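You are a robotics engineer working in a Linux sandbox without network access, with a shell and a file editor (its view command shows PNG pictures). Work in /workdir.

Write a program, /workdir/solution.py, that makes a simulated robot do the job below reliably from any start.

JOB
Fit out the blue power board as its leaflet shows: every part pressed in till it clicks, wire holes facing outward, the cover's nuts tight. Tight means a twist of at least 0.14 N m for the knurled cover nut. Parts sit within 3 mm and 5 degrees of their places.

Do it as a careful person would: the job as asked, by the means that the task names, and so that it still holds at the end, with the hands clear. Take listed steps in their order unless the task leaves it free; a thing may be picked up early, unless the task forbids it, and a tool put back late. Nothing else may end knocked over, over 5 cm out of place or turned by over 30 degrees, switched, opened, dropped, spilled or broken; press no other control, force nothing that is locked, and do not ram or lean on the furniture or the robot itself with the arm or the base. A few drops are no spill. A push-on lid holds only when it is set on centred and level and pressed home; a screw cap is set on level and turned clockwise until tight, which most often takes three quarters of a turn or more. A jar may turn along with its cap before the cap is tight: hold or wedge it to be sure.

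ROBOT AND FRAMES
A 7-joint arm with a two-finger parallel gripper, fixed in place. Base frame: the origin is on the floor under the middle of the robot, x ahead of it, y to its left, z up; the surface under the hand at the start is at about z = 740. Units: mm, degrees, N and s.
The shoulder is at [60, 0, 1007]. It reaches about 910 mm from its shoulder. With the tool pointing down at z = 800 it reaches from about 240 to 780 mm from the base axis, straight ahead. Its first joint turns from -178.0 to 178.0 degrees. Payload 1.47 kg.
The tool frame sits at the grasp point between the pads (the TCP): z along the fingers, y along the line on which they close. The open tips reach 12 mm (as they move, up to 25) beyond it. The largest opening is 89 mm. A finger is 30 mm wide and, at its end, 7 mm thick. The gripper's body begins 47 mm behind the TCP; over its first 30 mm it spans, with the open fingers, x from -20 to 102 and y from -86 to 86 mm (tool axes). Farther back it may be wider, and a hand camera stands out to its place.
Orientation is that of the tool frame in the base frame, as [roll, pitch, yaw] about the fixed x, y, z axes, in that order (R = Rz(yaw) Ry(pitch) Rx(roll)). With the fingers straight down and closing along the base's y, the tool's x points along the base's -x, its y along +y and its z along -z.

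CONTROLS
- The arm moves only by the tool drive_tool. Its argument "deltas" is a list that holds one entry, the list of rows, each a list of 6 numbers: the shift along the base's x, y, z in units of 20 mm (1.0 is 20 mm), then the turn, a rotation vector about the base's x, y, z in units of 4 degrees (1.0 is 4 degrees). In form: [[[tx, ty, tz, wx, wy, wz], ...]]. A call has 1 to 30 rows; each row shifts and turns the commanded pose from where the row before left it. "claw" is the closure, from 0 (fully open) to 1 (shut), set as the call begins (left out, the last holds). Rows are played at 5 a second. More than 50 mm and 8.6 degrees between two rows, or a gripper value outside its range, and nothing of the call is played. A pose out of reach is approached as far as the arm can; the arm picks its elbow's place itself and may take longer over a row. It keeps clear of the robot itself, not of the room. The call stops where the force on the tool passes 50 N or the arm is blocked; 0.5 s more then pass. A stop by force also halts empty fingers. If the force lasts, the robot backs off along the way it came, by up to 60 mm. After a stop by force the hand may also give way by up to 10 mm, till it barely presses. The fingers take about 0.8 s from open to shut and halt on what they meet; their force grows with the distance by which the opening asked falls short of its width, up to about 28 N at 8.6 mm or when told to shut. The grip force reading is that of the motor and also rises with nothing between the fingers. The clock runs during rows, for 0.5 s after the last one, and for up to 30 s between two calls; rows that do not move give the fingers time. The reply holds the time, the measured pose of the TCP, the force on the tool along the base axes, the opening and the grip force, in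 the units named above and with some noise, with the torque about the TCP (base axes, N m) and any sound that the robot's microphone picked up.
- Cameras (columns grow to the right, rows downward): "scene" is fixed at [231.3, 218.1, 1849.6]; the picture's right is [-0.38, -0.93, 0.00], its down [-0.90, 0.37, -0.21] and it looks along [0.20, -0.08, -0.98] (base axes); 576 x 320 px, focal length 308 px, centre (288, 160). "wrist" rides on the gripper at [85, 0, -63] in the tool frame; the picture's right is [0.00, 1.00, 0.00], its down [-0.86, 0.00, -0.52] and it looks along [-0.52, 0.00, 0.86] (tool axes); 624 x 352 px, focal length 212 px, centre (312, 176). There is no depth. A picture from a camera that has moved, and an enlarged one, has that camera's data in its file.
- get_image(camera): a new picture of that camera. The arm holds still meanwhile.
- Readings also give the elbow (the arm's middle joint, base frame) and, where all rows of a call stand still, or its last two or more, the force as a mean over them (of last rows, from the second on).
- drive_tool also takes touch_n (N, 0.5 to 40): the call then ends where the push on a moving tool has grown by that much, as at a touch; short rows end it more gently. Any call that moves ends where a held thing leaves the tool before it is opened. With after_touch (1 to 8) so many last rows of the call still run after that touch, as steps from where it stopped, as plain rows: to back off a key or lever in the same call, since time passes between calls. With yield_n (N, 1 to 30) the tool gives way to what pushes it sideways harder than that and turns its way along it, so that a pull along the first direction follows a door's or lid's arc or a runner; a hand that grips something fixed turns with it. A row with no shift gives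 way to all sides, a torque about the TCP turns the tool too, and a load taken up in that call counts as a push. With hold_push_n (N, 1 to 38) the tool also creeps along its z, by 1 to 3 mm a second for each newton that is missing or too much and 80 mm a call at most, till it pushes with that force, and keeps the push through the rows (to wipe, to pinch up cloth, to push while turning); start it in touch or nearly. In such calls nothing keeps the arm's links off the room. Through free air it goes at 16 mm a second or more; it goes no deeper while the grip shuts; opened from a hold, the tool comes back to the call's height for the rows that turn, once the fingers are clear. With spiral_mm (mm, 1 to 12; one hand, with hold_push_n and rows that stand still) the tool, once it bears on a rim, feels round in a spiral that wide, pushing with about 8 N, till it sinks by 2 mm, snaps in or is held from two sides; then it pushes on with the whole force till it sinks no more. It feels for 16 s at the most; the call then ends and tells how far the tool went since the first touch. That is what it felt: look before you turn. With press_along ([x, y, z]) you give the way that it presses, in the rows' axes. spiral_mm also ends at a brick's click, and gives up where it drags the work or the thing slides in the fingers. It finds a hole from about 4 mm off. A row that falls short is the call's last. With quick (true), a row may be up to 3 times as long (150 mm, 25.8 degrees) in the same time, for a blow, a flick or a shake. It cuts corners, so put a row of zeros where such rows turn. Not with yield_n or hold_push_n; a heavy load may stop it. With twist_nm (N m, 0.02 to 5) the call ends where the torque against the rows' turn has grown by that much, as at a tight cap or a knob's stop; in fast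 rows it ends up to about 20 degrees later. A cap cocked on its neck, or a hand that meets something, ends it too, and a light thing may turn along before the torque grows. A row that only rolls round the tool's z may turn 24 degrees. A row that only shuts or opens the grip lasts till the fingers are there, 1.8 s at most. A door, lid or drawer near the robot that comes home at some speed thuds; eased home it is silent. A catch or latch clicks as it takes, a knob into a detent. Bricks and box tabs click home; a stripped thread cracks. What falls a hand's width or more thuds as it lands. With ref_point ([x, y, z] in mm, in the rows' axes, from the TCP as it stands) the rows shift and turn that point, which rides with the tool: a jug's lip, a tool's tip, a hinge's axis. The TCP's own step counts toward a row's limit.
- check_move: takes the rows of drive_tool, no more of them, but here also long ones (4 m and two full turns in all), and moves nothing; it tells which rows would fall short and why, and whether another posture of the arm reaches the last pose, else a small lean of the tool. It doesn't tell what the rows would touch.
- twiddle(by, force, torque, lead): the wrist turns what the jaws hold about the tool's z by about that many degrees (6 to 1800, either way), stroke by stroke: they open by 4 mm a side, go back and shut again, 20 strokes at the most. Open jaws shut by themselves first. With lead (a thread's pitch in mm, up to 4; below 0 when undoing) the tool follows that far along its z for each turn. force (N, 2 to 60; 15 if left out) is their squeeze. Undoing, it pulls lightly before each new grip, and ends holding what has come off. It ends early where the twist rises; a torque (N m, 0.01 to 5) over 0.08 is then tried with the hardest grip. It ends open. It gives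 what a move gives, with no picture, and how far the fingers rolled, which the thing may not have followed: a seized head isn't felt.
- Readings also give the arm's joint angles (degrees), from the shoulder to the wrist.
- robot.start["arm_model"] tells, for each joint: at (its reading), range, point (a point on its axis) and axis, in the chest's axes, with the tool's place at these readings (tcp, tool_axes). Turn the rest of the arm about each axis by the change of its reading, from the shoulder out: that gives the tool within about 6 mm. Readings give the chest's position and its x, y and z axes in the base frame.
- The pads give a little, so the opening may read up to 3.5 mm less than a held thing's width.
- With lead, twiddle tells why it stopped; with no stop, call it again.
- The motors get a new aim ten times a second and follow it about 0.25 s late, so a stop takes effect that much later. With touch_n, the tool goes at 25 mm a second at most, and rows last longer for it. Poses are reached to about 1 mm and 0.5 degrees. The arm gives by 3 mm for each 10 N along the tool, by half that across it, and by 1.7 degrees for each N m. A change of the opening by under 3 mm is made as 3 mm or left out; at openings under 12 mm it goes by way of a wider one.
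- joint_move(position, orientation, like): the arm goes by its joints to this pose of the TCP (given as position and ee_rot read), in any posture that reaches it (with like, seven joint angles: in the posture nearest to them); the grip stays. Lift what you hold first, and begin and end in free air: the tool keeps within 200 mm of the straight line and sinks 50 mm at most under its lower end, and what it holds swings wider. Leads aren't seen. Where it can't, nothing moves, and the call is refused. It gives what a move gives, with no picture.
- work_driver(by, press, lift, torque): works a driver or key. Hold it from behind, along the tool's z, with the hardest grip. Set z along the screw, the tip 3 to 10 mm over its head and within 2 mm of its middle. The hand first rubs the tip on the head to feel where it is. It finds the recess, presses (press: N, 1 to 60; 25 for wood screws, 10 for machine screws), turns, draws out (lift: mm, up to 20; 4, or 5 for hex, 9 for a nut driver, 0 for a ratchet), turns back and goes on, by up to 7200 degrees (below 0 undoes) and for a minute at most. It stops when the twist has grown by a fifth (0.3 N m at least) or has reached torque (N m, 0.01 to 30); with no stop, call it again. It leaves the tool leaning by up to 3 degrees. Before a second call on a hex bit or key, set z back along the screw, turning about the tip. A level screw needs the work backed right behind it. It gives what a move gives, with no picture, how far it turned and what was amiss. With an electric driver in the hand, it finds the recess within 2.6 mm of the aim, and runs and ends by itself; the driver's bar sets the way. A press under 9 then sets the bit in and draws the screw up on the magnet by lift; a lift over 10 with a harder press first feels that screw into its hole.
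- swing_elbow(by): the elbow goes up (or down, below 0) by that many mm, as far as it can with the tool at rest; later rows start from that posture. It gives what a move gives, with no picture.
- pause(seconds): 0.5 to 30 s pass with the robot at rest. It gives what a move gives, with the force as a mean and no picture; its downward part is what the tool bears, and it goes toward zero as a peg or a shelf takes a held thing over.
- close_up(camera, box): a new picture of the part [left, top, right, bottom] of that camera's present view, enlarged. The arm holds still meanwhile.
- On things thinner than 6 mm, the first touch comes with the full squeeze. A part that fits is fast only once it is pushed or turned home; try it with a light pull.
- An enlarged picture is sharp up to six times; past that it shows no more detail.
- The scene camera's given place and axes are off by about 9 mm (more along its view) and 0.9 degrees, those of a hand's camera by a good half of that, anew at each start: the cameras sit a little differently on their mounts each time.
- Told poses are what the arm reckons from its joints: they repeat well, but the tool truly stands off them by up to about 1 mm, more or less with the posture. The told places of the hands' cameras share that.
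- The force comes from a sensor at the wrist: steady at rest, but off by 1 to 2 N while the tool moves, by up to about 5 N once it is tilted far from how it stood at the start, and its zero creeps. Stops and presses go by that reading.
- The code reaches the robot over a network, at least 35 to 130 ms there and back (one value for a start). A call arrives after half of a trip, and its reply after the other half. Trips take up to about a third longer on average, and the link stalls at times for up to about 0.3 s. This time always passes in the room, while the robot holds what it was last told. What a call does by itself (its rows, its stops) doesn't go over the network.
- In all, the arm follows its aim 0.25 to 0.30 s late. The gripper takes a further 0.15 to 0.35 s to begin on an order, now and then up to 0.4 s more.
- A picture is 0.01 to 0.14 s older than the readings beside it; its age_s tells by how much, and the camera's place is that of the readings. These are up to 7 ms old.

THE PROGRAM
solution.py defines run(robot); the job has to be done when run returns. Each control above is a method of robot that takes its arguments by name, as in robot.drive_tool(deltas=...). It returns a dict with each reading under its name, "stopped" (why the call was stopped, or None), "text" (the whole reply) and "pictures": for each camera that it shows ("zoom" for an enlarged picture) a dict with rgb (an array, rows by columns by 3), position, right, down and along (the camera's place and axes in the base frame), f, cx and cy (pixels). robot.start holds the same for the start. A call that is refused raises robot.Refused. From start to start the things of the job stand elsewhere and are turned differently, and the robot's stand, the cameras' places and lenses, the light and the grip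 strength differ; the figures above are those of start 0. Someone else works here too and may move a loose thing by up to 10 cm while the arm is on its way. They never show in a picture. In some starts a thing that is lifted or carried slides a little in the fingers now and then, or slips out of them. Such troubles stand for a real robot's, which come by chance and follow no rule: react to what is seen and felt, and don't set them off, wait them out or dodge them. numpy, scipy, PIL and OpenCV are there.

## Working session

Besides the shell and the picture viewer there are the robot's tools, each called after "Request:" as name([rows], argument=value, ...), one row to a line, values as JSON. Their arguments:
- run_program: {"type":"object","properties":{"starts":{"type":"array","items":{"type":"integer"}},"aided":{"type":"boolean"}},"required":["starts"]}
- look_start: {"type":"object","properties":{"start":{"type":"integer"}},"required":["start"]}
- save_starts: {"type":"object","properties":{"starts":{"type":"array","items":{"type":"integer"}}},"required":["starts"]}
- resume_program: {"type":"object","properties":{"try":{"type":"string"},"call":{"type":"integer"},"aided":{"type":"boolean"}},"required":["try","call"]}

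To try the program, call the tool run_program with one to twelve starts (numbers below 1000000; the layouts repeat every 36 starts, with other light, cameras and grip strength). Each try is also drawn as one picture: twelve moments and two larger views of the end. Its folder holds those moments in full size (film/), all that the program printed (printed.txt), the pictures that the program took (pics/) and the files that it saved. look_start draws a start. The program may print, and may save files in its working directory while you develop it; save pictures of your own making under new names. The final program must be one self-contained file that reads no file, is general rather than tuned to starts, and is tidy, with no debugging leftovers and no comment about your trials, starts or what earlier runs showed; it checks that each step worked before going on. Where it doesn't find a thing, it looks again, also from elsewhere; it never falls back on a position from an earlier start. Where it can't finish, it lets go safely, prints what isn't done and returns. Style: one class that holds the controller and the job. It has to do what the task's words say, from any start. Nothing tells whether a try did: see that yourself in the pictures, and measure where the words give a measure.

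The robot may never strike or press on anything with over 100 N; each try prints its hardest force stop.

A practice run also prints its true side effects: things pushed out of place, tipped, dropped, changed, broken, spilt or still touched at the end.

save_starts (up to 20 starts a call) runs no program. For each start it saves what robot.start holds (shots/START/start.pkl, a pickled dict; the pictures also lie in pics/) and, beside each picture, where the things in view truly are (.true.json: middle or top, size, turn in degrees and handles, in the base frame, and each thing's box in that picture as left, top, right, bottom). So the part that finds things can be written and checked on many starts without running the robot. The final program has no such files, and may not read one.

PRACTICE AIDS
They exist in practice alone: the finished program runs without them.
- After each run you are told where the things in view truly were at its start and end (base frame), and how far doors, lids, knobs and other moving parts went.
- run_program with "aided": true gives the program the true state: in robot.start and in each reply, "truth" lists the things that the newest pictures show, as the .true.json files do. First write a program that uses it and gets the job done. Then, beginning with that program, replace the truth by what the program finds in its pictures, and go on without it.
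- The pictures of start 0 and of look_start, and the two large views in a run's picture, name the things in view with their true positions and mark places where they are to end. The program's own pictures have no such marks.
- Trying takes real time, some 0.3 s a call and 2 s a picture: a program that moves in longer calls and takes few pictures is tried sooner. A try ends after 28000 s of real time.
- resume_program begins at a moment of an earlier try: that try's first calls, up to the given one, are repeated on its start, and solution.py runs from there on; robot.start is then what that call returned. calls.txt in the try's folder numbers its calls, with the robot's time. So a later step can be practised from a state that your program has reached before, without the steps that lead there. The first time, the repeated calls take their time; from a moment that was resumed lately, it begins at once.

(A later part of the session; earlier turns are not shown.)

```bash
cd /workdir/dev/src; cat f_arm.py g_world.py g_x_match.py
```

```text
# ---------------------------------------------------------------- the arm's kinematics

DOWN = np.diag([1.0, -1.0, -1.0])


def hand_down(yaw):
    """The fingers straight down, with the camera toward that bearing."""
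    return turn(Z * yaw) @ DOWN


def bearing_of(point):
    return np.degrees(np.arctan2(point[..., 1], point[..., 0]))


def wrapped(angle):
    return (angle + 180) % 360 - 180


def arm_record(start):
    model = start["arm_model"]
    chest = pose(start["chest position"], np.array(start["chest axes"], float).T)
    return Record(at=np.array(model["at"]), limits=np.array(model["range"]), points=carry(chest, model["point"]),
                  axes=unit(np.array(model["axis"]) @ chest[:3, :3].T),
                  tool=chest @ pose(model["tcp"], Rotation.from_matrix(np.array(model["tool_axes"]).T).as_matrix()))


def forward(arm, joints):
    """For rows of joint angles: the tool's poses, and each joint's point and axis."""
    frame, points, axes = np.tile(np.eye(4), (len(joints), 1, 1)), [], []
    for k in range(7):
        points.append(carry(frame, arm.points[k]))
        axes.append(frame[:, :3, :3] @ arm.axes[k])
        rotation = turn((joints[:, k, None] - arm.at[k]) * arm.axes[k])
        frame = frame @ pose(arm.points[k] - rotation @ arm.points[k], rotation)
    return frame @ arm.tool, np.stack(points, 1), np.stack(axes, 1)


def postures(arm, tools):
    """Joint angles with the elbow up for these tool poses, and which of them the arm takes with ease."""
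    wrist = tools[:, :3, 3] - 247 * tools[:, :3, 2]
    bearing = bearing_of(wrist)
    local = np.swapaxes(turn(Z * bearing[:, None]), 1, 2) @ tools[:, :3, :3]
    joints = np.tile([0.0, 0, 0, 125, 0, 55, 0], (len(tools), 1))
    joints[:, 0] = bearing
    joints[:, 6] = -np.degrees(np.arctan2(local[:, 1, 0] + local[:, 0, 1], local[:, 0, 0] - local[:, 1, 1]))
    freedom = np.array([1, 1, 0.02, 1, 0.6, 1, 1])
    for step in range(30):
        frame, points, axes = forward(arm, joints)
        twist = np.radians(turn_vector(tools[:, :3, :3] @ np.swapaxes(frame[:, :3, :3], 1, 2)))
        error = np.c_[tools[:, :3, 3] - frame[:, :3, 3], 200 * twist]
        if step == 29 or length(error).max() < 0.2:
            break
        rows = np.concatenate([np.cross(axes, frame[:, None, :3, 3] - points), 200 * axes], 2) * freedom[:, None]
        square = np.swapaxes(rows, 1, 2) @ rows + np.eye(6) * 150
        change = np.degrees(rows @ np.linalg.solve(square, error[..., None]))[..., 0] * freedom
        joints += change * np.minimum(1, 25 / (np.abs(change).max(1, keepdims=True) + 1e-9))
        joints[:, 3] = np.maximum(joints[:, 3], 30)
    joints[:, 6] = wrapped(joints[:, 6])
    room = np.minimum(joints - arm.limits[:, 0], arm.limits[:, 1] - joints).min(1)
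    return joints, (length(error) < 1.5) & (room > 5) & (np.abs(joints[:, 4]) < 110)


def bent_to(arm, joints, position):
    """The posture with the same wrist that has the TCP at this position."""
    joints = joints.copy()
    for _ in range(12):
        frame, points, axes = forward(arm, joints[None])
        rows = np.cross(axes[0], frame[0, :3, 3] - points[0])[[0, 1, 3]]
        change = np.linalg.solve(rows @ rows.T + np.eye(3) * 900, rows @ (position - frame[0, :3, 3]))
        joints[[0, 1, 3]] += np.clip(np.degrees(change), -15, 15)
        joints = np.clip(joints, arm.limits[:, 0] + 2, arm.limits[:, 1] - 2)
    return joints


def joint_route(arm, first, last, depth=3):
    """Postures that lead to the last one, so that the TCP keeps near an even arc round the base."""
    a, middle, b = forward(arm, np.array([first, (first + last) / 2, last]))[0][:, :3, 3]
    wanted = (a + b) / 2
    wanted[:2] *= (length(a[:2]) + length(b[:2])) / 2 / length(wanted[:2])
    if depth == 0 or length(middle - wanted) < 35 and middle[2] > wanted[2] - 12 and np.abs(last - first)[0] < 70:
        return [last]
    via = bent_to(arm, (first + last) / 2, wanted)
    return joint_route(arm, first, via, depth - 1) + joint_route(arm, via, last, depth - 1)


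def viewing_pose(mount, eye, point, yaw):
    """The tool's pose, with its camera side toward that bearing, that has the camera look at a point."""
    back = (eye - point) @ turn(Z * yaw)
    rotation = turn(Z * yaw) @ turn(Y * np.clip(np.degrees(np.arctan2(back[0], back[2])) - 26, -42, 45)) @ DOWN
    return pose(eye - rotation @ mount[:3, 3], rotation)


def survey_stations(aside):
    """Camera places and the points that they look at, to and fro over the table; aside is in degrees."""
    rings = [(340, 440, (-50, -25, 0, 25, 50)), (490, 500, (46, 23, 0, -23, -46)),
             (630, 560, (-45, -27, -9, 9, 27, 45)), (780, 600, (36, 18, 0, -18, -36))]
    for reach, stand, bearings in rings:
        for bearing in bearings:
            eye = turn(Z * (bearing + aside))[:, 0] * stand + Z * (TABLE + 335)
            eye[1] = np.clip(eye[1], -350, 350)
            yield eye, turn(Z * (bearing + aside))[:, 0] * reach + Z * TABLE, bearing + aside


# ---------------------------------------------------------------- the table seen from above

CORNER, EXTENT = np.array([100.0, -720.0]), np.array([900.0, 1500.0])


def table_grid(cell, z):
    x, y = np.meshgrid(*[a + np.arange(0, b, cell) for a, b in zip(CORNER, EXTENT)], indexing="ij")
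    return np.stack([x, y, np.full(x.shape, z)], -1).astype(np.float32)


def cells(heights, points):
    """The cells of a map of the table that these points lie over."""
    scale = heights.shape[0] / EXTENT[0]
    return tuple(np.clip(((points[..., k] - CORNER[k]) * scale + 0.5).astype(np.int32), 0, heights.shape[k] - 1)
                 for k in range(2))


def mosaic(views, feature, cell, z):
    """The mean over the views of a feature's image on the level z, and how many views see each cell."""
    grid, total, count = table_grid(cell, z), None, 0
    for view in views:
        pixels, depth = project(view, grid)
        seen = (depth > 20) & ((pixels > 2) & (pixels < view.size - 3)).all(-1) & (sample(open_mask(view).astype(np.uint8), pixels) > 0)
        rows, columns = np.flatnonzero(seen.any(1)), np.flatnonzero(seen.any(0))
        image = np.atleast_3d(feature(view).astype(np.float32))
        total = np.zeros(grid.shape[:2] + image.shape[2:], np.float32) if total is None else total
        if seen.any():
            window = np.s_[rows[0]:rows[-1] + 1, columns[0]:columns[-1] + 1]
            values = [sample(image[..., k], pixels[window]) for k in range(image.shape[2])]
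            total[window] += np.dstack(values) * seen[window][..., None]
        count = count + seen
    return total / np.maximum(count, 1).astype(np.float32)[..., None], count


def rectangles(image, cell, size, count):
    """The best places for a rectangle that is higher in this map than what lies around it."""
    side = int(length(image.shape)) | 1
    best, found = np.full(image.shape, -9, np.float32), []
    yaws = np.zeros(image.shape)
    inner = np.round(np.array(size) / cell / 2).astype(int) * 2 - 1
    outer = inner + 2 * int(round(9 / cell)) + 2
    for yaw in range(0, 180, 2):
        spin = turn(Z * -yaw)[:2, :2]
        warp = np.c_[spin, side // 2 - spin @ image.shape / 2]
        turned = cv2.warpAffine(image.T, warp, (side, side), borderMode=cv2.BORDER_REPLICATE)
        sums = [cv2.boxFilter(turned, -1, (int(a), int(b)), normalize=False) for a, b in (inner, inner + 2, outer)]
        score = sums[0] / inner.prod() - (sums[2] - sums[1]) / (outer.prod() - (inner + 2).prod())
        score = cv2.warpAffine(score, warp, image.shape, flags=cv2.INTER_LINEAR | cv2.WARP_INVERSE_MAP).T
        yaws[score > best], best = yaw, np.maximum(best, score)
    for _ in range(count):
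        i, j = np.unravel_index(np.argmax(best), best.shape)
        found.append((best[i, j], flat_pose(*(CORNER + np.array([i, j]) * cell), TABLE, yaws[i, j])))
        best[max(0, i - int(50 / cell)):i + int(50 / cell), max(0, j - int(50 / cell)):j + int(50 / cell)] = -9
    return found


def views_of(views, point, count, margin=15):
    """Those views that show a point best: near, and from different sides."""
    showing = [view for view in views if in_sight(view, point[None], margin)[0]]
    showing.sort(key=lambda view: project(view, point)[1] / view.f * (2 - unit(view.camera[:3, 3] - point)[2]))
    return showing[:count]


FLAT = (9, 9, 1, 0.5, 0.5, 9)


def likely_shifts(views, shape, frame, radius, count):
    """Tries all level shifts of a pose up to radius, and returns the poses that meet the most edges."""
    line = np.linspace(-radius, radius, 29)
    shifts, total = np.stack(np.meshgrid(line, line, [0.0], indexing="ij"), -1).reshape(-1, 3), 0
    for view in views:
        index, points, _ = seen_edges(shape, carry(inverse(frame), view.camera[:3, 3]))
        points = carry(frame, points)
        good = np.flatnonzero(in_sight(view, points))
        good = good[::len(good) // 400 + 1]
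        pixels, depth = project(view, points[good] + shifts[:, None])
        way = unit(project(view, points[good] + shape.tangent[index[good]] @ frame[:3, :3].T)[0] - project(view, points[good])[0])
        ridge, direction = ridges(view)
        blur = max(0.7, 0.5 * (line[1] - line[0]) * view.f / np.median(depth)) if len(good) else 1
        field = np.dstack([ridge * np.cos(direction), ridge * np.sin(direction)])
        field = sample(cv2.GaussianBlur(field, (0, 0), blur), pixels)
        total = total + np.sum(field * np.c_[way[:, 1] ** 2 - way[:, 0] ** 2, -2 * way[:, 0] * way[:, 1]], (1, 2))
    total = total.reshape(len(line), -1)
    tops = np.where(total >= ndimage.maximum_filter(total, 3), total, -np.inf).ravel()
    return shifted(frame, shifts[np.argsort(-tops)[:count]])


def fit_fixture(views, shape, frame, radius=14, spread=FLAT):
    """Fits the board or a tray near a pose: the best pose, and the share of its edges that show."""
    fits = [fit_shape(views, shape, start, (2, 1.5, 1.2, 1, 0.7, 0.5), spread, slack=0.7)
            for start in [frame, *likely_shifts(views, shape, frame, radius, 4)]]
    frame, drift = max(fits, key=lambda fit: edge_support(views, shape, *fit)[0])
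    return frame, edge_support(views, shape, frame, drift)[1]


def find_fixture(views, filled, cell, shape):
    """The pose of the board or of a tray, or None; filled is the map of what isn't bare table."""
    best, least = None, 0.3
    for contrast, guess in rectangles(filled, cell, shape.size, 4):
        near = views_of(views, guess[:3, 3], 4, -30)
        for yaw in (0, 180) * bool(near and contrast > 0.6):
            rough, _ = fit_shape(near, shape.plate, guess @ flat_pose(0, 0, 0, yaw), (8, 6, 4, 3, 2), FLAT)
            frame, share = fit_fixture(near, shape, rough, 10)
            if share > least:
                best, least = frame, share
    return best


def find_cover(views):
    """The cover's pose on the table, which looks a little warmer through it, or None."""
    maps, _ = mosaic(views, lambda view: np.dstack([view.tinge @ (1, -1) * view.bare, view.bare]), 3, TABLE + 9)
    clear = cv2.erode((maps[..., 1] > 0.9).astype(np.uint8), np.ones((3, 3), np.uint8))
    contrast, frame = rectangles((maps[..., 0] * clear).astype(np.float32), 3, (194, 36), 1)[0]
    return frame if contrast > 0.03 else None


def carve(views):
    """Heights above the table, in cells of 4 mm, of all that is neither bare table nor a known thing."""
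    for view in views:
        known = (view.backdrop > 0) & ((view.backdrop != tone_of(None)) | (length(view.chroma) < 0.45))
        view.clear = cv2.morphologyEx((view.bare | known).astype(np.uint8), cv2.MORPH_OPEN, np.ones((5, 5), np.uint8))
    levels = (2, 10, 20, 30, 45, 65, 100, 150, 500)
    heights = solid = None
    for level, above in zip(levels, levels[1:]):
        share, count = mosaic(views, lambda view: view.clear, 4, TABLE + level)
        closed = share[..., 0] * count < 0.5
        if heights is None:
            heights, solid, doubtful = np.zeros(closed.shape, np.float32), closed, share[..., 0] < 0.95
        solid = solid & closed
        heights[solid | closed & doubtful & (count > 0) & (level <= 30)] = above
    return heights


def bulky(heights):
    """Where a map of heights shows something far larger than any part."""
    labels, _ = ndimage.label(ndimage.binary_opening(heights > 0, np.ones((3, 3))))
    return (np.bincount(labels.ravel()) * 16 > 6000)[labels] & (labels > 0)


def peaks(image, shunned, least):
    """The highest places of a map with cells of 2 mm, as (value, point)."""
    smooth = cv2.GaussianBlur(image, (0, 0), 2)
    tops = (smooth >= ndimage.maximum_filter(smooth, 7)) & (image > least) & ~shunned
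    found = [(image[i, j], np.r_[CORNER + np.array([i, j]) * 2, TABLE + 8]) for i, j in np.argwhere(tops)]
    return sorted(found, key=lambda peak: -peak[0])


def signs_of(view, colour):
    """Where a part of this colour may be. On a backdrop like it, its sharp edges and bright marks tell."""
    masked = view.backdrop == tone_of(colour)
    if not masked.any():
        return likeness(view, colour)
    strange = cv2.erode(masked.astype(np.uint8), np.ones((9, 9), np.uint8)) > 0
    bright = strange & (view.colour[..., 0] > 2 * np.median(view.colour[masked][:, 0]) + 10)
    sharp = strange & (ridges(view)[0] > 0.6) & (cv2.dilate(view.explained, np.ones((5, 5), np.uint8)) == 0)
    marks = cv2.GaussianBlur((sharp + 3.0 * bright).astype(np.float32), (0, 0), 6)
    return np.where(masked, 0.75 * marks / (marks + 0.08), likeness(view, colour))


def add_changes(view, old):
    """Marks where a view differs from an older one from the same place."""
    pixels = np.mgrid[:view.size[1], :view.size[0]][::-1].transpose(1, 2, 0)
    before = np.log(sample(old.soft, project(old, on_level(view, pixels, TABLE + 10))[0]) + 10)
    now, near = np.log(view.soft + 10), np.ones((5, 5), np.uint8)
    now -= np.median(now - before, (0, 1))
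    changed = np.maximum(now - cv2.dilate(before, near), cv2.erode(before, near) - now).max(2) > 0.16
    view.changed = cv2.morphologyEx(changed.astype(np.uint8), cv2.MORPH_CLOSE, np.ones((9, 9), np.uint8))


def new_signs_of(view, colour):
    """Where something of this colour has come to lie since the older view."""
    return view.changed * np.minimum(1, 2 * likeness(view, colour))


def plausible(found):
    """Whether a match is good enough; on a backdrop of the part's own colour only edges tell."""
    vivid = found.fill > 0.62 and tone_of(found.colour) != tone_of(None)
    return found.score > 25 and found.fill > 0.38 and found.share > (0.2 if vivid else 0.3 if 0.62 < found.fill < 0.9 else 0.38)


def take_stock(views, missing, known, signs_in, least, shunned, ground):
    """Looks for the missing parts where their signs pass least, away from the known ones, and gives
    each that it finds its pose. Two maps tell where not to look, and how high a part may lie."""
    colours = sorted({part.colour for part in missing})
    maps, _ = mosaic(views, lambda view: np.dstack([signs_in(view, colour) for colour in colours]), 2, TABLE + 8)
    maps = cv2.GaussianBlur(maps, (0, 0), 1.6).reshape(maps.shape)
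    taken, scores, matches = [(part.shape, part.frame) for part in known], [], []
    for value, spot in peaks(maps.max(2), np.kron(shunned, np.ones((2, 2), bool)), least)[:10 + 3 * len(missing)]:
        near = views_of(views, spot + Z * 14, 4)
        spot[2] += min(50, ground[cells(ground, spot)])
        signs = dict(zip(colours, maps[tuple(((spot[:2] - CORNER) / 2).astype(int))]))
        kinds = {(id(part.shape), part.colour): part for part in missing if signs[part.colour] > 0.6 * value
                 and all(length(spot[:2] - place[:2]) > 15 for place in part.refuted)}
        if not near or not kinds or any(within(shape, frame, spot, 5) for shape, frame in taken):
            continue
        tried = {kind: match_part(near, part.shape, part.colour, spot,
                                  (spot[2] - TABLE) / 4 + 2 + part.shape.radius * (0.3 if value > 0.85 else 0.6), False) for kind, part in kinds.items()}
        best = max(tried.values(), key=lambda found: found.score)
        if best.fill > 0.3:
            best = max(best, match_part(near, best.shape, best.colour, carry(best.frame, best.shape.middle), 4), key=lambda found: found.score)
        tried[id(best.shape), best.colour] = best
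        if not plausible(best) or any(within(shape, frame, carry(best.frame, best.shape.middle), 2) for shape, frame in taken):
            continue
        taken.append((best.shape, best.frame))
        shade = shade_of(near, best)
        row = [tried.get((id(part.shape), part.colour)) for part in missing]
        scores.append([0 if found is None or found.score < 0.6 * best.score else
                       found.score * np.exp(-(colour_gap(shade, found.colour) / 0.3) ** 2) for found in row])
        matches.append(row)
    for i, j in zip(*linear_sum_assignment(np.reshape(scores, (-1, len(missing))), maximize=True)):
        if scores[i][j] > 5:
            missing[j].frame = matches[i][j].frame


def within(shape, frame, point, margin):
    local = carry(inverse(frame), point)
    return bool((local > shape.corners.min(0) - margin).all() and (local < shape.corners.max(0) + margin).all())


# ---------------------------------------------------------------- a close look at things

def same_place(fixture, frame):
    """Whether a new pose of the board or a tray is the old one; a tray's is taken either way round."""
    off, turned = gap(fixture.frame, frame)
    return off < 5 and min(turned, 180 - turned) < 3


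def still_there(views, part, frame):
    near = views_of(views, carry(frame, part.shape.middle) + Z * 14, 4)
    if not near:
        return False
    found = refine(near, part.shape, part.colour, frame, spread=(3, 3, 1, 3, 3, 3))
    return plausible(found) and gap(found.frame, frame)[0] < 5


def leaning(frame):
    """Whether the buzzer leans on the table, on its rim and both pins."""
    return 20 < angle_between(frame[:3, 2], Z) < 38 and frame[2, 3] < TABLE + 7.5


def match_closely(views, part, spot):
    """A part's pose near a spot, or None."""
    shape = part.shape
    found = max(refine(views, shape, part.colour, part.frame), match_part(views, shape, part.colour, spot, 11),
                key=lambda found: found.score)
    found = best_turn(views, found)
    found = refine(views, shape, part.colour, found.frame, 1.2)
    if shape is BUZZER and leaning(found.frame):
        axis = found.frame[:3, 2]
        pins = unit(np.cross(axis, Z))
        found.frame = pose(found.frame[:3, 3], np.c_[pins, np.cross(axis, pins), axis])
    return found if found.share > 0.3 and found.fill > 0.4 and found.score > 20 else None


def true_identity(views, part, found, others):
    """Which of the parts that look alike a found one is, and its match as that one."""
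    best = part, found
    if any(part.shape is shape for shape in TERMINALS.values()):
        for other in others:
            more = (other.shape.body[1, 0] - part.shape.body[1, 0]) * (other.colour == part.colour)
            for way in (-1, 1) * bool(1 < abs(more) < 6):
                rival = refine(views, other.shape, other.colour, found.frame @ pose(X * way * more))
                if rival.score > best[1].score + 8:
                    best = other, rival
        return best
    shade = shade_of(views, found)
    alike = [other for other in others if other.shape is part.shape]
    return min(alike, key=lambda other: colour_gap(shade, other.colour) - 0.15 * (other is part)), found


def match_cover(views, frame):
    """The cover's pose on the table, or None."""
    fits = [fit_shape(views, COVER, frame @ flat_pose(x, y, 0, yaw), (4, 3, 2, 1.2, 0.8), (5, 5, 0.3, 0.2, 0.2, 5))
            for x, y, yaw in ((0, 0, 0), (4, 0, 0), (-4, 0, 0), (0, 3, 0), (0, -3, 0), (0, 0, 3), (0, 0, -3))]
    frame, drift = max(fits, key=lambda fit: edge_support(views, COVER, *fit)[0])
    share = edge_support(views, COVER, frame, drift)[1]
    return Record(frame=frame, share=share) if share > 0.15 else None


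def last_change(view, part):
    """The level shift and turn of a part that a view from the grasp's posture shows; None if it is gone."""
    shape, middle = part.shape, carry(part.frame, part.shape.middle)
    frame, _ = fit_shape([view], shape, part.frame, (2.5, 1.6, 1, 0.7, 0.5), (1.5, 1.5, 0.3, 0.7, 0.7, 2))
    if shape is COVER:
        return np.eye(4) if edge_support([view], shape, frame)[1] > 0.1 else None
    found = rate([view], shape, part.colour, frame, np.zeros((1, 3)))
    way = (carry(frame, shape.middle) - middle) * (1, 1, 0)
    if found.share < 0.2 or 0 < found.fill < 0.35 or length(way) > 3.5:
        return None
    spin = turn(Z * turn_vector(frame[:3, :3] @ part.frame[:3, :3].T)[2] * (not shape.radial))
    return pose(middle + way - spin @ middle, spin)


def match_held(views, shape, held):
    """A held part's pose in the tool's frame, and the share of its edges that show."""
    tool, fits = views[0].tool, []
    down = -tool[2, :3] * (1, 0, 1)
    spread = (0.8 + 2 * abs(down[0]) + 2 * (shape is COVER), 0.4, 2.5, 1.5, 6, 1.5)
    pivot = Z * (carry(held, shape.middle)[2])
    for slide in (0, 2.5, 5, 8):
        for tilt in (0, -3, 3) if shape is COVER else (0, -9, 9):
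            start = tool @ pose(pivot + down * slide, turn(Y * tilt)) @ pose(-pivot) @ held
            frame, _ = fit_shape(views, shape, start, (2, 1.4, 1, 0.7, 0.5, 0.4), spread, tool[:3, :3], 0.05)
            score, share = edge_support(views, shape, frame)
            off, turned = gap(frame, tool @ held)
            fits.append((score - 0.4 * off - 0.2 * turned, inverse(tool) @ frame, share))
    return max(fits, key=lambda fit: fit[0])[1:]


def match_seated(view, shape, seat):
    """A part's pose against its seat, or None if it isn't in it."""
    fits = [fit_shape([view], shape, shifted(seat, Z * up), (2, 1.5, 1, 0.7, 0.5), (0.3, 0.3, 4, 2, 2, 2))[0] for up in (0, 3, 6)]
    frame = max(fits, key=lambda frame: edge_support([view], shape, frame)[0])
    return inverse(seat) @ frame if edge_support([view], shape, frame)[1] > 0.25 else None
```

```bash
cd /workdir/dev/src; cat d_view.py d_w_colour.py e_search.py
```

```text
# ---------------------------------------------------------------- pictures and edge fitting

def camera_pose(picture):
    axes = Rotation.from_matrix(np.c_[picture["right"], picture["down"], picture["along"]])
    return pose(picture["position"], axes.as_matrix())


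def make_view(picture, opening, tool, mount):
    """A picture of the hand camera, with the tool's pose and the camera's true place on the tool."""
    rgb = np.asarray(picture["rgb"], np.uint8)
    soft = cv2.GaussianBlur(rgb.astype(np.float32), (0, 0), 0.9)
    level = cv2.GaussianBlur(soft.mean(2), (0, 0), 2.0)[..., None] + 25
    dx = cv2.Sobel(soft, cv2.CV_32F, 1, 0, scale=1 / 8) / level
    dy = cv2.Sobel(soft, cv2.CV_32F, 0, 1, scale=1 / 8) / level
    grain = max(0.002, float(np.percentile(length(dx[::3, ::3]), 35)))
    return Record(rgb=rgb, soft=soft, dx=dx, dy=dy, grain=grain, tool=tool, camera=tool @ mount,
                  opening=opening, f=float(picture["f"]), size=np.array(rgb.shape[1::-1]),
                  centre=np.array([picture["cx"], picture["cy"]]) - 0.5, screens=[])


def project(view, points):
    """Pixels and depths of points of the base frame."""
    local = (points - view.camera[:3, 3]) @ view.camera[:3, :3]
    depth = np.maximum(local[..., 2], 1.0)
    return local[..., :2] / depth[..., None] * view.f + view.centre, depth


def rays(view, pixels):
    local = (np.asarray(pixels, float) - view.centre) / view.f
    return unit(np.concatenate([local, np.ones(local.shape[:-1] + (1,))], -1)) @ view.camera[:3, :3].T


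def on_level(view, pixels, z):
    """Where the rays of these pixels meet the level z."""
    ray, eye = rays(view, pixels), view.camera[:3, 3]
    return eye + ray * ((z - eye[2]) / np.minimum(ray[..., 2], -1e-3))[..., None]


def sample(image, pixels):
    pixels = np.asarray(pixels, np.float32)
    flat = pixels.reshape(1, -1, 2) if pixels.ndim != 3 else pixels
    if not flat.size:
        return np.zeros(pixels.shape[:-1] + image.shape[2:], image.dtype)
    out = cv2.remap(image, flat[..., 0], flat[..., 1], cv2.INTER_LINEAR, borderMode=cv2.BORDER_REPLICATE)
    return out.reshape(pixels.shape[:-1] + image.shape[2:])


def in_sight(view, points, margin=3, hand=True):
    """Which points are in the picture and neither behind the hand nor behind a known thing."""
    pixels, depth = project(view, points)
    good = (depth > 20) & ((pixels > margin) & (pixels < view.size - 1 - margin)).all(-1)
    screens = view.screens + [(view.tool, hand_boxes(round(view.opening, 1)))] * hand
    for frame, boxes in screens:
        back = inverse(frame)
        good[good] = ~hidden(carry(back, points[good]), carry(back, view.camera[:3, 3]), boxes)
    return good


def find_edges(view, shape, frame, reach, hand=True):
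    """Looks up to reach mm to both sides of each edge sample for the edge in the picture."""
    eye = view.camera[:3, 3]
    index, points, contour = seen_edges(shape, carry(inverse(frame), eye))
    points = carry(frame, points)
    good = in_sight(view, points, hand=hand)
    index, points, contour = index[good], points[good], contour[good]
    across = unit(np.cross(points - eye, shape.tangent[index] @ frame[:3, :3].T))
    found = Record(index=index, points=points, across=across, contour=contour,
                   offset=np.zeros(len(index)), strength=np.zeros(len(index)), pixel=np.ones(len(index)))
    if not len(index):
        return found
    pixels, _ = project(view, points)
    normal = unit((across @ view.camera[:3, :3])[:, :2])
    scale = np.sum((project(view, points + 0.1 * across)[0] - pixels) * normal, 1) / 0.1
    half = int(np.ceil(max(2.0, reach * np.median(scale)))) + 1
    steps = np.arange(-half, half + 1)
    line = pixels[:, None] + steps[:, None] * normal[:, None]
    dx, dy = sample(view.dx, line), sample(view.dy, line)
    nx, ny = normal[:, 0, None, None], normal[:, 1, None, None]
    power = length(dx * nx + dy * ny)
    clean = np.maximum(power - 1.5 * length(dx * ny - dy * nx) - 1.5 * view.grain, 0)[:, 1:-1]
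    peak = (power[:, 1:-1] >= power[:, :-2]) & (power[:, 1:-1] > power[:, 2:])
    strength = peak * clean / (clean + 0.012)
    best = np.argmax(strength * np.exp(-(steps[1:-1] / (0.8 * half)) ** 2), 1)
    row = np.arange(len(best))
    a, b, c = power[row, best], power[row, best + 1], power[row, best + 2]
    fine = np.clip(0.5 * (a - c) / np.minimum(a - 2 * b + c, -1e-9), -0.5, 0.5)
    found.offset, found.strength, found.pixel = (steps[best + 1] + fine) / scale, strength[row, best], 1 / scale
    return found


def edge_weights(found, shape, reach):
    width = np.maximum(0.35 * reach, 0.6 * found.pixel)
    return (found.strength * shape.span[found.index] / (1 + (found.offset / width) ** 2) ** 2
            / (found.pixel ** 2 + 0.1 ** 2) * 0.1)


def levers(found, about):
    """How each edge sample moves across itself with a shift (mm) and a turn (degrees)."""
    return np.c_[found.across, np.radians(np.cross(found.points - about, found.across))]


def moved(frame, change):
    return pose(frame[:3, 3] + change[:3], turn(change[3:6]) @ frame[:3, :3])


def fit_shape(views, shape, frame, reaches=(2.5, 1.5, 0.8, 0.5), spread=(9, 9, 9, 20, 20, 20),
              axes=np.eye(3), slack=0.4):
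    """Fits a shape's pose to the edges of the views. It stays near the given pose, within about
    spread (mm, degrees, along axes); each view may be off by slack mm, as the arm is."""
    first, count = frame, len(views)
    both = np.kron(np.eye(2), axes)
    prior = np.zeros((6 + 3 * count,) * 2)
    prior[:6, :6] = both @ np.diag(1 / np.square(np.asarray(spread, float))) @ both.T
    prior[6:, 6:] = np.eye(3 * count) / (slack if count > 1 else 0.001) ** 2
    drift = np.zeros((count, 3))
    for reach in reaches:
        away = np.r_[frame[:3, 3] - first[:3, 3], turn_vector(frame[:3, :3] @ first[:3, :3].T), drift.ravel()]
        matrix, vector = prior.copy(), -prior @ away
        for k, view in enumerate(views):
            found = find_edges(view, shape, shifted(frame, drift[k]), reach)
            rows = np.zeros((len(found.index), len(vector)))
            rows[:, :6], rows[:, 6 + 3 * k:9 + 3 * k] = levers(found, frame[:3, 3]), found.across
            weighted = rows.T * edge_weights(found, shape, reach)
            matrix += weighted @ rows
            vector += weighted @ found.offset
        change = np.linalg.solve(matrix, vector)
        frame, drift = moved(frame, change), drift + change[6:].reshape(-1, 3)
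    return frame, drift


def fit_mount(views, mount):
    """The camera's true place on the tool, from pictures of the fingers at different openings."""
    shapes = [finger_shape(view.opening) for view in views]
    tries = np.mgrid[-10:10.1, -10:10.1, -22:22.1:2].reshape(3, -1).T @ mount[:3, :3].T
    score = 0
    for view, shape in zip(views, shapes):
        view.camera = view.tool @ mount
        power = np.minimum(np.hypot(length(view.dx), length(view.dy)), 0.08)
        dark = cv2.erode(view.soft.max(2), np.ones((5, 5), np.uint8)) < 90
        pixels = project(view, carry(view.tool, shape.points - tries[:, None]))[0]
        score = score + sample(cv2.GaussianBlur(power * dark, (0, 0), 2.0), pixels).mean(1)
    mount = shifted(mount, tries[np.argmax(score)])
    for reach in (2.0, 1.5, 1.0, 0.7, 0.5, 0.4, 0.3):
        matrix, vector, strength = np.diag([0.1] * 3 + [1.0] * 3), np.zeros(6), []
        for view, shape in zip(views, shapes):
            view.camera = view.tool @ mount
            found = find_edges(view, shape, view.tool, reach, hand=False)
            rows = -levers(found, view.camera[:3, 3]) @ np.kron(np.eye(2), view.tool[:3, :3])
            weighted = rows.T * edge_weights(found, shape, reach)
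            matrix, vector = matrix + weighted @ rows, vector + weighted @ found.offset
            strength += list(found.strength * (np.abs(found.offset) < 0.15))
        mount = moved(mount, np.linalg.solve(matrix, vector))
    return mount, np.mean(strength)


# ---------------------------------------------------------------- colours

# Red and blue against green, and the brightness against the table's, all as logarithms.
PALETTE = {"purple": (0.32, 0.56, 0.05), "orange": (0.57, -0.71, 0.36), "brown": (0.31, -0.31, -0.21),
           "red": (1.09, -0.09, 0.24), "blue": (-0.5, 0.5, 0.19), "yellow": (0.16, -1.35, 0.42),
           "teal": (-0.97, -0.02, -0.05), "green": (-0.79, -0.53, 0.16), "brass": (0.26, -0.9, 0.3),
           "grey": (-0.03, 0.01, -0.15), "black": (0.0, 0.0, -1.1)}
TABLE_TINT = np.array([0.82, 1.0, 1.11], np.float32)


def colour_cast(views):
    """The camera's colour cast and the table's brightness; the table fills most of these views."""
    smooth = np.vstack([view.soft[::4, ::4][length(view.dx[::4, ::4]) + length(view.dy[::4, ::4]) < 5 * view.grain]
                        for view in views])
    smooth = smooth[smooth[:, 1] > 60]
    tints = smooth / smooth[:, 1:2]
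    tint = np.median(tints, 0)
    for reach in (0.12, 0.06, 0.03):
        tint = np.median(tints[length(tints - tint) < reach], 0)
    return (tint / TABLE_TINT).astype(np.float32), float(np.median(smooth[length(tints - tint) < 0.06, 1]))


def chroma_of(rgb):
    """Red and blue against green, whatever the brightness."""
    logs = np.log(rgb + 10)
    return logs[..., ::2] - logs[..., 1:2]


def add_colours(view, cast, light):
    """Gives a view its true colours, and marks where it shows the bare table."""
    view.colour = view.soft / cast
    view.chroma = chroma_of(view.colour)
    view.tinge = cv2.GaussianBlur(view.chroma - chroma_of(view.colour[..., 1:2] * TABLE_TINT), (0, 0), 1.0)
    like = length(view.tinge) < 0.085
    view.light = float(np.median(view.colour[..., 1][like])) if like.mean() > 0.15 else light
    view.bare = like & (view.colour[..., 1] > 0.3 * view.light)
    view.likeness, view.backdrop, view.explained = {}, np.zeros(like.shape, np.uint8), np.zeros(like.shape, np.uint8)
    return view


def paint(image, view, points, value):
    """Fills the outline of these points in an image of the view's size."""
    pixels, depth = project(view, points)
    if (depth > 15).any():
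        hull = cv2.convexHull(np.clip(pixels[depth > 15] * 4, -20000, 20000).astype(np.int32))
        cv2.fillConvexPoly(image, hull, value, shift=2)
    return image


def open_mask(view):
    """Where the view isn't blocked by the hand."""
    if not hasattr(view, "open"):
        mask = np.ones(view.rgb.shape[:2], np.uint8)
        for box in hand_boxes(round(view.opening, 1)):
            paint(mask, view, carry(view.tool, box_points(box + [[-1], [1]], 6)), 0)
        view.open = mask > 0
    return view.open


def tone_of(colour):
    """A number for each colour that shows against the others; all greys are one."""
    return list(PALETTE).index("black" if colour in ("grey", None) else colour) + 1


def add_backdrop(view, things):
    """Marks the known things in a view: where they show, which edges are theirs, and what they hide."""
    view.likeness, view.screens = {}, []
    view.backdrop[:], view.explained[:] = 0, 0
    for thing in things:
        shape, frame = thing.shape, thing.frame
        middle, depth = project(view, frame[:3, 3])
        if (np.abs(middle - view.centre) > view.size / 2 + view.f / depth * np.abs(shape.boxes).max() * 1.5).any():
            continue
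        view.screens.append((frame, shape.boxes))
        for k, box in enumerate(shape.boxes):
            paint(view.backdrop, view, carry(frame, box_corners(box + [[-0.7], [0.7]])),
                  tone_of(shape.colours.get(k) if shape is BOARD else thing.colour))
        index, points, _ = seen_edges(shape, carry(inverse(frame), view.camera[:3, 3]))
        half = shape.tangent[index] * shape.span[index, None] / 2
        pixels, depths = project(view, carry(frame, np.stack([points - half, points + half], 1).reshape(-1, 3)))
        lines = np.round(pixels).astype(np.int32).reshape(-1, 2, 2)[(depths.reshape(-1, 2) > 20).all(1)]
        cv2.polylines(view.explained, list(lines), False, 1, int(round(min(12, 1 + 1.4 * view.f / depth))))
    return view


def likeness(view, colour):
    """How well each pixel fits a colour: 0 to 1, and a half where the backdrop has that colour too."""
    if colour not in view.likeness:
        wanted = np.array(PALETTE[colour][:2], np.float32)
        strength = length(wanted)
        if strength > 0.1:
            nearest = np.clip(view.chroma @ wanted / strength ** 2, 0.5, 1.35 if strength < 0.6 else 1.8)
            width = 0.08 + 0.1 * strength * np.maximum(nearest, 1)
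            like = 1 / (1 + (length(view.chroma - nearest[..., None] * wanted) / width) ** 4)
            like *= np.clip(length(view.tinge) / 0.12 - 0.8, 0, 1)
        else:
            like = 1 / (1 + (length(view.chroma) / 0.16) ** 4) * ~view.bare
        masked = (view.backdrop == tone_of(colour)) & ((colour != "grey") | (view.colour[..., 1] < 0.65 * view.light))
        view.likeness[colour] = np.where(masked, np.minimum(like, 0.52), like).astype(np.float32)
    return view.likeness[colour]


# ---------------------------------------------------------------- searching for a part's pose

BINS = 8


def ridges(view):
    """The strength (0 to 1) and the doubled direction of the edges in a view."""
    if not hasattr(view, "ridge"):
        tensor = [np.sum(a * b, 2) for a, b in ((view.dx, view.dx), (view.dy, view.dy), (view.dx, view.dy))]
        ridge = cv2.morphologyEx(np.sqrt(tensor[0] + tensor[1]), cv2.MORPH_TOPHAT, np.ones((7, 7), np.uint8))
        ridge = np.maximum(ridge - 2 * view.grain, 0)
        view.ridge, view.direction = ridge / (ridge + 0.012), np.arctan2(2 * tensor[2], tensor[0] - tensor[1])
    return np.where(view.explained, np.minimum(view.ridge, 0.3), view.ridge), view.direction


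def make_patch(view, centre, radius, cell, colour):
    """The view about a point, one pixel to a cell (mm): the nearness of edges by direction, and the colour."""
    middle, depth = project(view, centre)
    zoom, half = view.f / depth * cell, int(radius / cell)
    low = np.clip(middle - half * zoom - 4, 0, view.size - 2).astype(int)
    high = np.clip(middle + half * zoom + 4, low + 2, view.size).astype(int)
    window = np.s_[low[1]:high[1], low[0]:high[0]]
    ridge, direction = (image[window] for image in ridges(view))
    warp = np.c_[np.eye(2) * zoom, middle - half * zoom - low]
    grow, step = np.ones((int(zoom / 2) * 2 + 1,) * 2, np.uint8), np.ones((3, 3), np.uint8)

    def cut(image):
        return cv2.warpAffine(image.astype(np.float32), warp, (2 * half + 1,) * 2,
                              flags=cv2.INTER_LINEAR | cv2.WARP_INVERSE_MAP, borderValue=0.3)

    layers = []
    for k in range(BINS):
        layer = ridge * np.clip((np.cos(direction - 2 * np.pi * k / BINS) - 0.3) / 0.5, 0, 1)
        layer = cut(cv2.dilate(cv2.GaussianBlur(layer, (3, 3), 0.6), grow))
        near = cv2.dilate(layer, step)
        layers.append(np.maximum(layer, np.maximum(0.8 * near, 0.45 * cv2.dilate(near, step))))
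    layers.append(cut(likeness(view, colour)[window]))
    return Record(view=view, layers=np.ravel(layers), middle=middle, zoom=zoom, half=half)


@lru_cache(maxsize=None)
def sphere_points(count):
    k = np.arange(count) + 0.5
    z, a = 1 - 2 * k / count, np.pi * (1 + 5 ** 0.5) * k
    return np.c_[np.sqrt(1 - z * z) * np.cos(a), np.sqrt(1 - z * z) * np.sin(a), z]


def edge_worth(shape, index, contour):
    kind = shape.kind[index]
    return shape.span[index] * np.where(kind == PIN, 1.3, np.where(contour, 1.0, 0.5))


def aspects(shape, count=56):
    """For many directions of view, a fixed number of the edge samples that show, with their worth."""
    if not hasattr(shape, "aspects"):
        picks, worths = [], []
        for way in sphere_points(400):
            index, _, contour = seen_edges(shape, shape.middle + way * 200)
            total = np.cumsum(edge_worth(shape, index, contour))
            picks.append(index[np.searchsorted(total, (np.arange(count) + 0.5) / count * total[-1])])
            worths.append(total[-1])
        shape.aspects = np.array(picks), np.array(worths)
    return shape.aspects


def coarse_poses(patches, shape, rotations, places, keep):
    """Tries each rotation with the shape's middle at each place, and returns the best poses."""
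    picks, worths = aspects(shape)
    centre, across = places.mean(0), np.swapaxes(rotations, 1, 2)
    total = np.zeros((len(rotations), len(places)), np.float32)
    for patch in patches:
        view, size = patch.view, 2 * patch.half + 1
        aspect = np.argmax(unit(view.camera[:3, 3] - centre) @ rotations @ sphere_points(400).T, 1)
        index = picks[aspect]
        points = centre + (shape.points[index] - shape.middle) @ across
        pixels = project(view, points)[0]
        way = project(view, points + shape.tangent[index] @ across)[0] - pixels
        layer = np.round((np.arctan2(way[..., 1], way[..., 0]) / np.pi + 0.5) * BINS).astype(int) % BINS
        inner = project(view, centre + (shape.core - shape.middle) @ across)[0]
        shifts = np.round((project(view, places)[0] - project(view, centre)[0]) / patch.zoom).astype(int)
        shifts, which = np.unique(shifts[:, 1] * size + shifts[:, 0], return_inverse=True)
        means = []
        for spots, layers in ((pixels, layer), (inner, BINS)):
            cell = np.round((spots - patch.middle) / patch.zoom).astype(int) + patch.half
            cell = (layers * size + cell[..., 1]) * size + cell[..., 0]
            means.append(np.stack([patch.layers.take(cell + shift, mode="clip").mean(1) for shift in shifts], 1))
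        total += ((means[0] - 0.3) * (worths[aspect] / worths.mean())[:, None] ** 0.5 + 0.5 * means[1])[:, which]
    lowest = ((shape.corners - shape.middle) @ rotations[:, 2].T).min(0)[:, None] + places[:, 2]
    total[lowest < TABLE - 1 - shape.radius / 10] = -9
    poses = []
    for flat in np.argsort(-total, axis=None)[:1500]:
        r, p = np.unravel_index(flat, total.shape)
        if all(length(places[p] - place) > shape.radius / 3 or np.trace(rotations[r] @ other.T) < 2.86
               for place, other in poses):
            poses.append((places[p], rotations[r]))
            if len(poses) == keep:
                break
    return [pose(place - rotation @ shape.middle, rotation) for place, rotation in poses]


def edge_support(views, shape, frame, drift=None):
    """How well a pose explains the edges: a score to compare poses by, and the share that is found."""
    score, hit, whole = 0.0, 0.0, 1e-6
    for k, view in enumerate(views):
        found = find_edges(view, shape, frame if drift is None else shifted(frame, drift[k]), 0.7)
        match = found.strength * np.exp(-(found.offset / np.maximum(0.45, 1.2 * found.pixel)) ** 2)
        worth = edge_worth(shape, found.index, found.contour)
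        hit, whole = hit + worth @ match, whole + worth.sum()
        if view.screens:
            match = np.where(sample(view.explained, project(view, found.points)[0]), np.minimum(match, 0.45), match)
        score += worth @ (match - 0.3)
    return score / len(views), hit / whole


def silhouette(view, hulls, frame):
    mask = np.zeros(view.bare.shape, np.uint8)
    for hull in hulls:
        paint(mask, view, carry(frame, hull), 1)
    return (mask > 0) & open_mask(view)


def rate(views, shape, colour, frame, drift):
    """A pose with its score, the share of its edges that show, and how much of it has the colour."""
    score, share = edge_support(views, shape, frame, drift)
    fills = []
    for view, shift in zip(views, drift):
        body = silhouette(view, shape.hulls, shifted(frame, shift))
        area = np.sum(likeness(view, colour)[body] - 0.5)
        if shape.blades:
            area += np.sum(likeness(view, shape.metal)[silhouette(view, shape.blades, shifted(frame, shift)) & ~body] - 0.4)
        score += 0.6 * area * (project(view, frame[:3, 3])[1] / view.f) ** 2 / len(views)
        fills += [likeness(view, colour)[body].mean()] if body.any() else []
    sunk = TABLE - 1.5 - carry(frame, shape.corners)[:, 2].min()
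    return Record(shape=shape, colour=colour, frame=frame, drift=drift, share=share, fill=np.mean(fills or 0),
                  score=score - shape.radius * max(0, sunk))


def refine(views, shape, colour, frame, reach=2.5, **options):
    frame, drift = fit_shape(views, shape, frame, (reach, 0.65 * reach, 0.4 * reach, 0.8, 0.5), **options)
    return rate(views, shape, colour, frame, drift)


@lru_cache(maxsize=None)
def rotations_of(alike, resting):
    """Rotations in which a part lies or stands flat, or all rotations."""
    ups = [Z, -Z, X, Y, -X, -Y] if resting else sphere_points(150)
    if alike < 90:
        ups = [turn(Y * tilt)[:, 2] for tilt in range(0, 181, 90 if resting else 15)]
    elif alike == 180:
        ups = [up for up in ups if up[0] + 0.01 * up[1] >= 0]
    tilts = [aligning(up, Z) if up[2] > -0.999 else turn(X * 180) for up in ups]
    return np.array([turn(Z * yaw) @ tilt for tilt in tilts for yaw in range(0, 360, 10 if resting else 15)])


def grid_places(centre, radius, levels, step):
    line = np.arange(-int(radius / step), int(radius / step) + 1) * step
    return np.array([(centre[0] + a, centre[1] + b, z) for a in line for b in line for z in levels
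                     if a * a + b * b <= radius * radius + 1])


def match_part(views, shape, colour, spot, radius, thorough=True):
    """The pose of a part, with its middle within radius of a spot, that fits the views best."""
    cell = shape.radius / 15
    low = min(np.ptp(shape.corners, axis=0)) / 2
    levels = TABLE + np.arange(low, shape.radius * 0.7 + 12 + max(0, spot[2] - TABLE - 16), 2.6 * cell)
    centre = np.r_[spot[:2], levels.mean()]
    patches = [make_patch(view, centre, radius + 1.5 * shape.radius + 15, cell, colour) for view in views]
    frames = coarse_poses(patches, shape, rotations_of(shape.alike, True), grid_places(centre, radius, levels, 2 * cell), 7)
    best = max((refine(views, shape, colour, frame, 2.5 * cell) for frame in frames), key=lambda found: found.score)
    if thorough:
        middle = carry(best.frame, shape.middle)
        places = grid_places(middle, 3.2 * cell, middle[2] + np.array([-2, 0, 2]) * cell, 2 * cell)
        frames = coarse_poses(patches, shape, rotations_of(shape.alike, False), places, 6)
        best = max([best] + [refine(views, shape, colour, frame, 2.5 * cell) for frame in frames], key=lambda found: found.score)
    return best


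def best_turn(views, found):
    """Tries a found part in the other rotations that give it nearly the same outline."""
    shape, middle = found.shape, found.shape.body.mean(0)
    swaps = [pose(middle - rotation @ middle, rotation) for rotation in Rotation.create_group("O").as_matrix()
             if np.allclose(np.abs(rotation) @ np.ptp(shape.body, axis=0), np.ptp(shape.body, axis=0), atol=3.1)
             and np.trace(rotation) < 2.9 and (shape.alike == 360 or rotation[2, 2] < 0.5)]
    others = [refine(views, shape, found.colour, found.frame @ swap, 2.0) for swap in swaps]
    ranked = sorted([found] + others, key=lambda other: -other.score)
    rivals = [other.score for other in ranked if gap(other.frame, ranked[0].frame)[1] > 45]
    ranked[0].lead = ranked[0].score - max(rivals, default=-99)
    return ranked[0]


def shade_of(views, found):
    """A found part's own colour, in the palette's terms; a vivid one shows best where it is deepest."""
    shades = []
    for view, shift in zip(views, found.drift):
        mask = silhouette(view, found.shape.hulls, shifted(found.frame, shift))
        if mask.sum() > 20:
            depth = length(view.chroma)
            mask &= depth >= np.percentile(depth[mask], 0 if tone_of(found.colour) == tone_of(None) else 55)
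            shades.append(np.r_[np.median(view.chroma[mask], 0), np.log(np.median(view.colour[mask].max(1)) / view.light)])
    return np.median(shades, 0) if shades else np.zeros(3)


def colour_gap(shade, colour):
    wanted = np.array(PALETTE[colour])
    paler = np.clip(shade[:2] @ wanted[:2] / max(wanted[:2] @ wanted[:2], 0.01), 0.75, 1.25)
    return np.hypot(length(shade[:2] - paler * wanted[:2]), (0.25 if wanted[:2] @ wanted[:2] > 0.01 else 0.5) * (shade[2] + 0.06 - wanted[2]))
```

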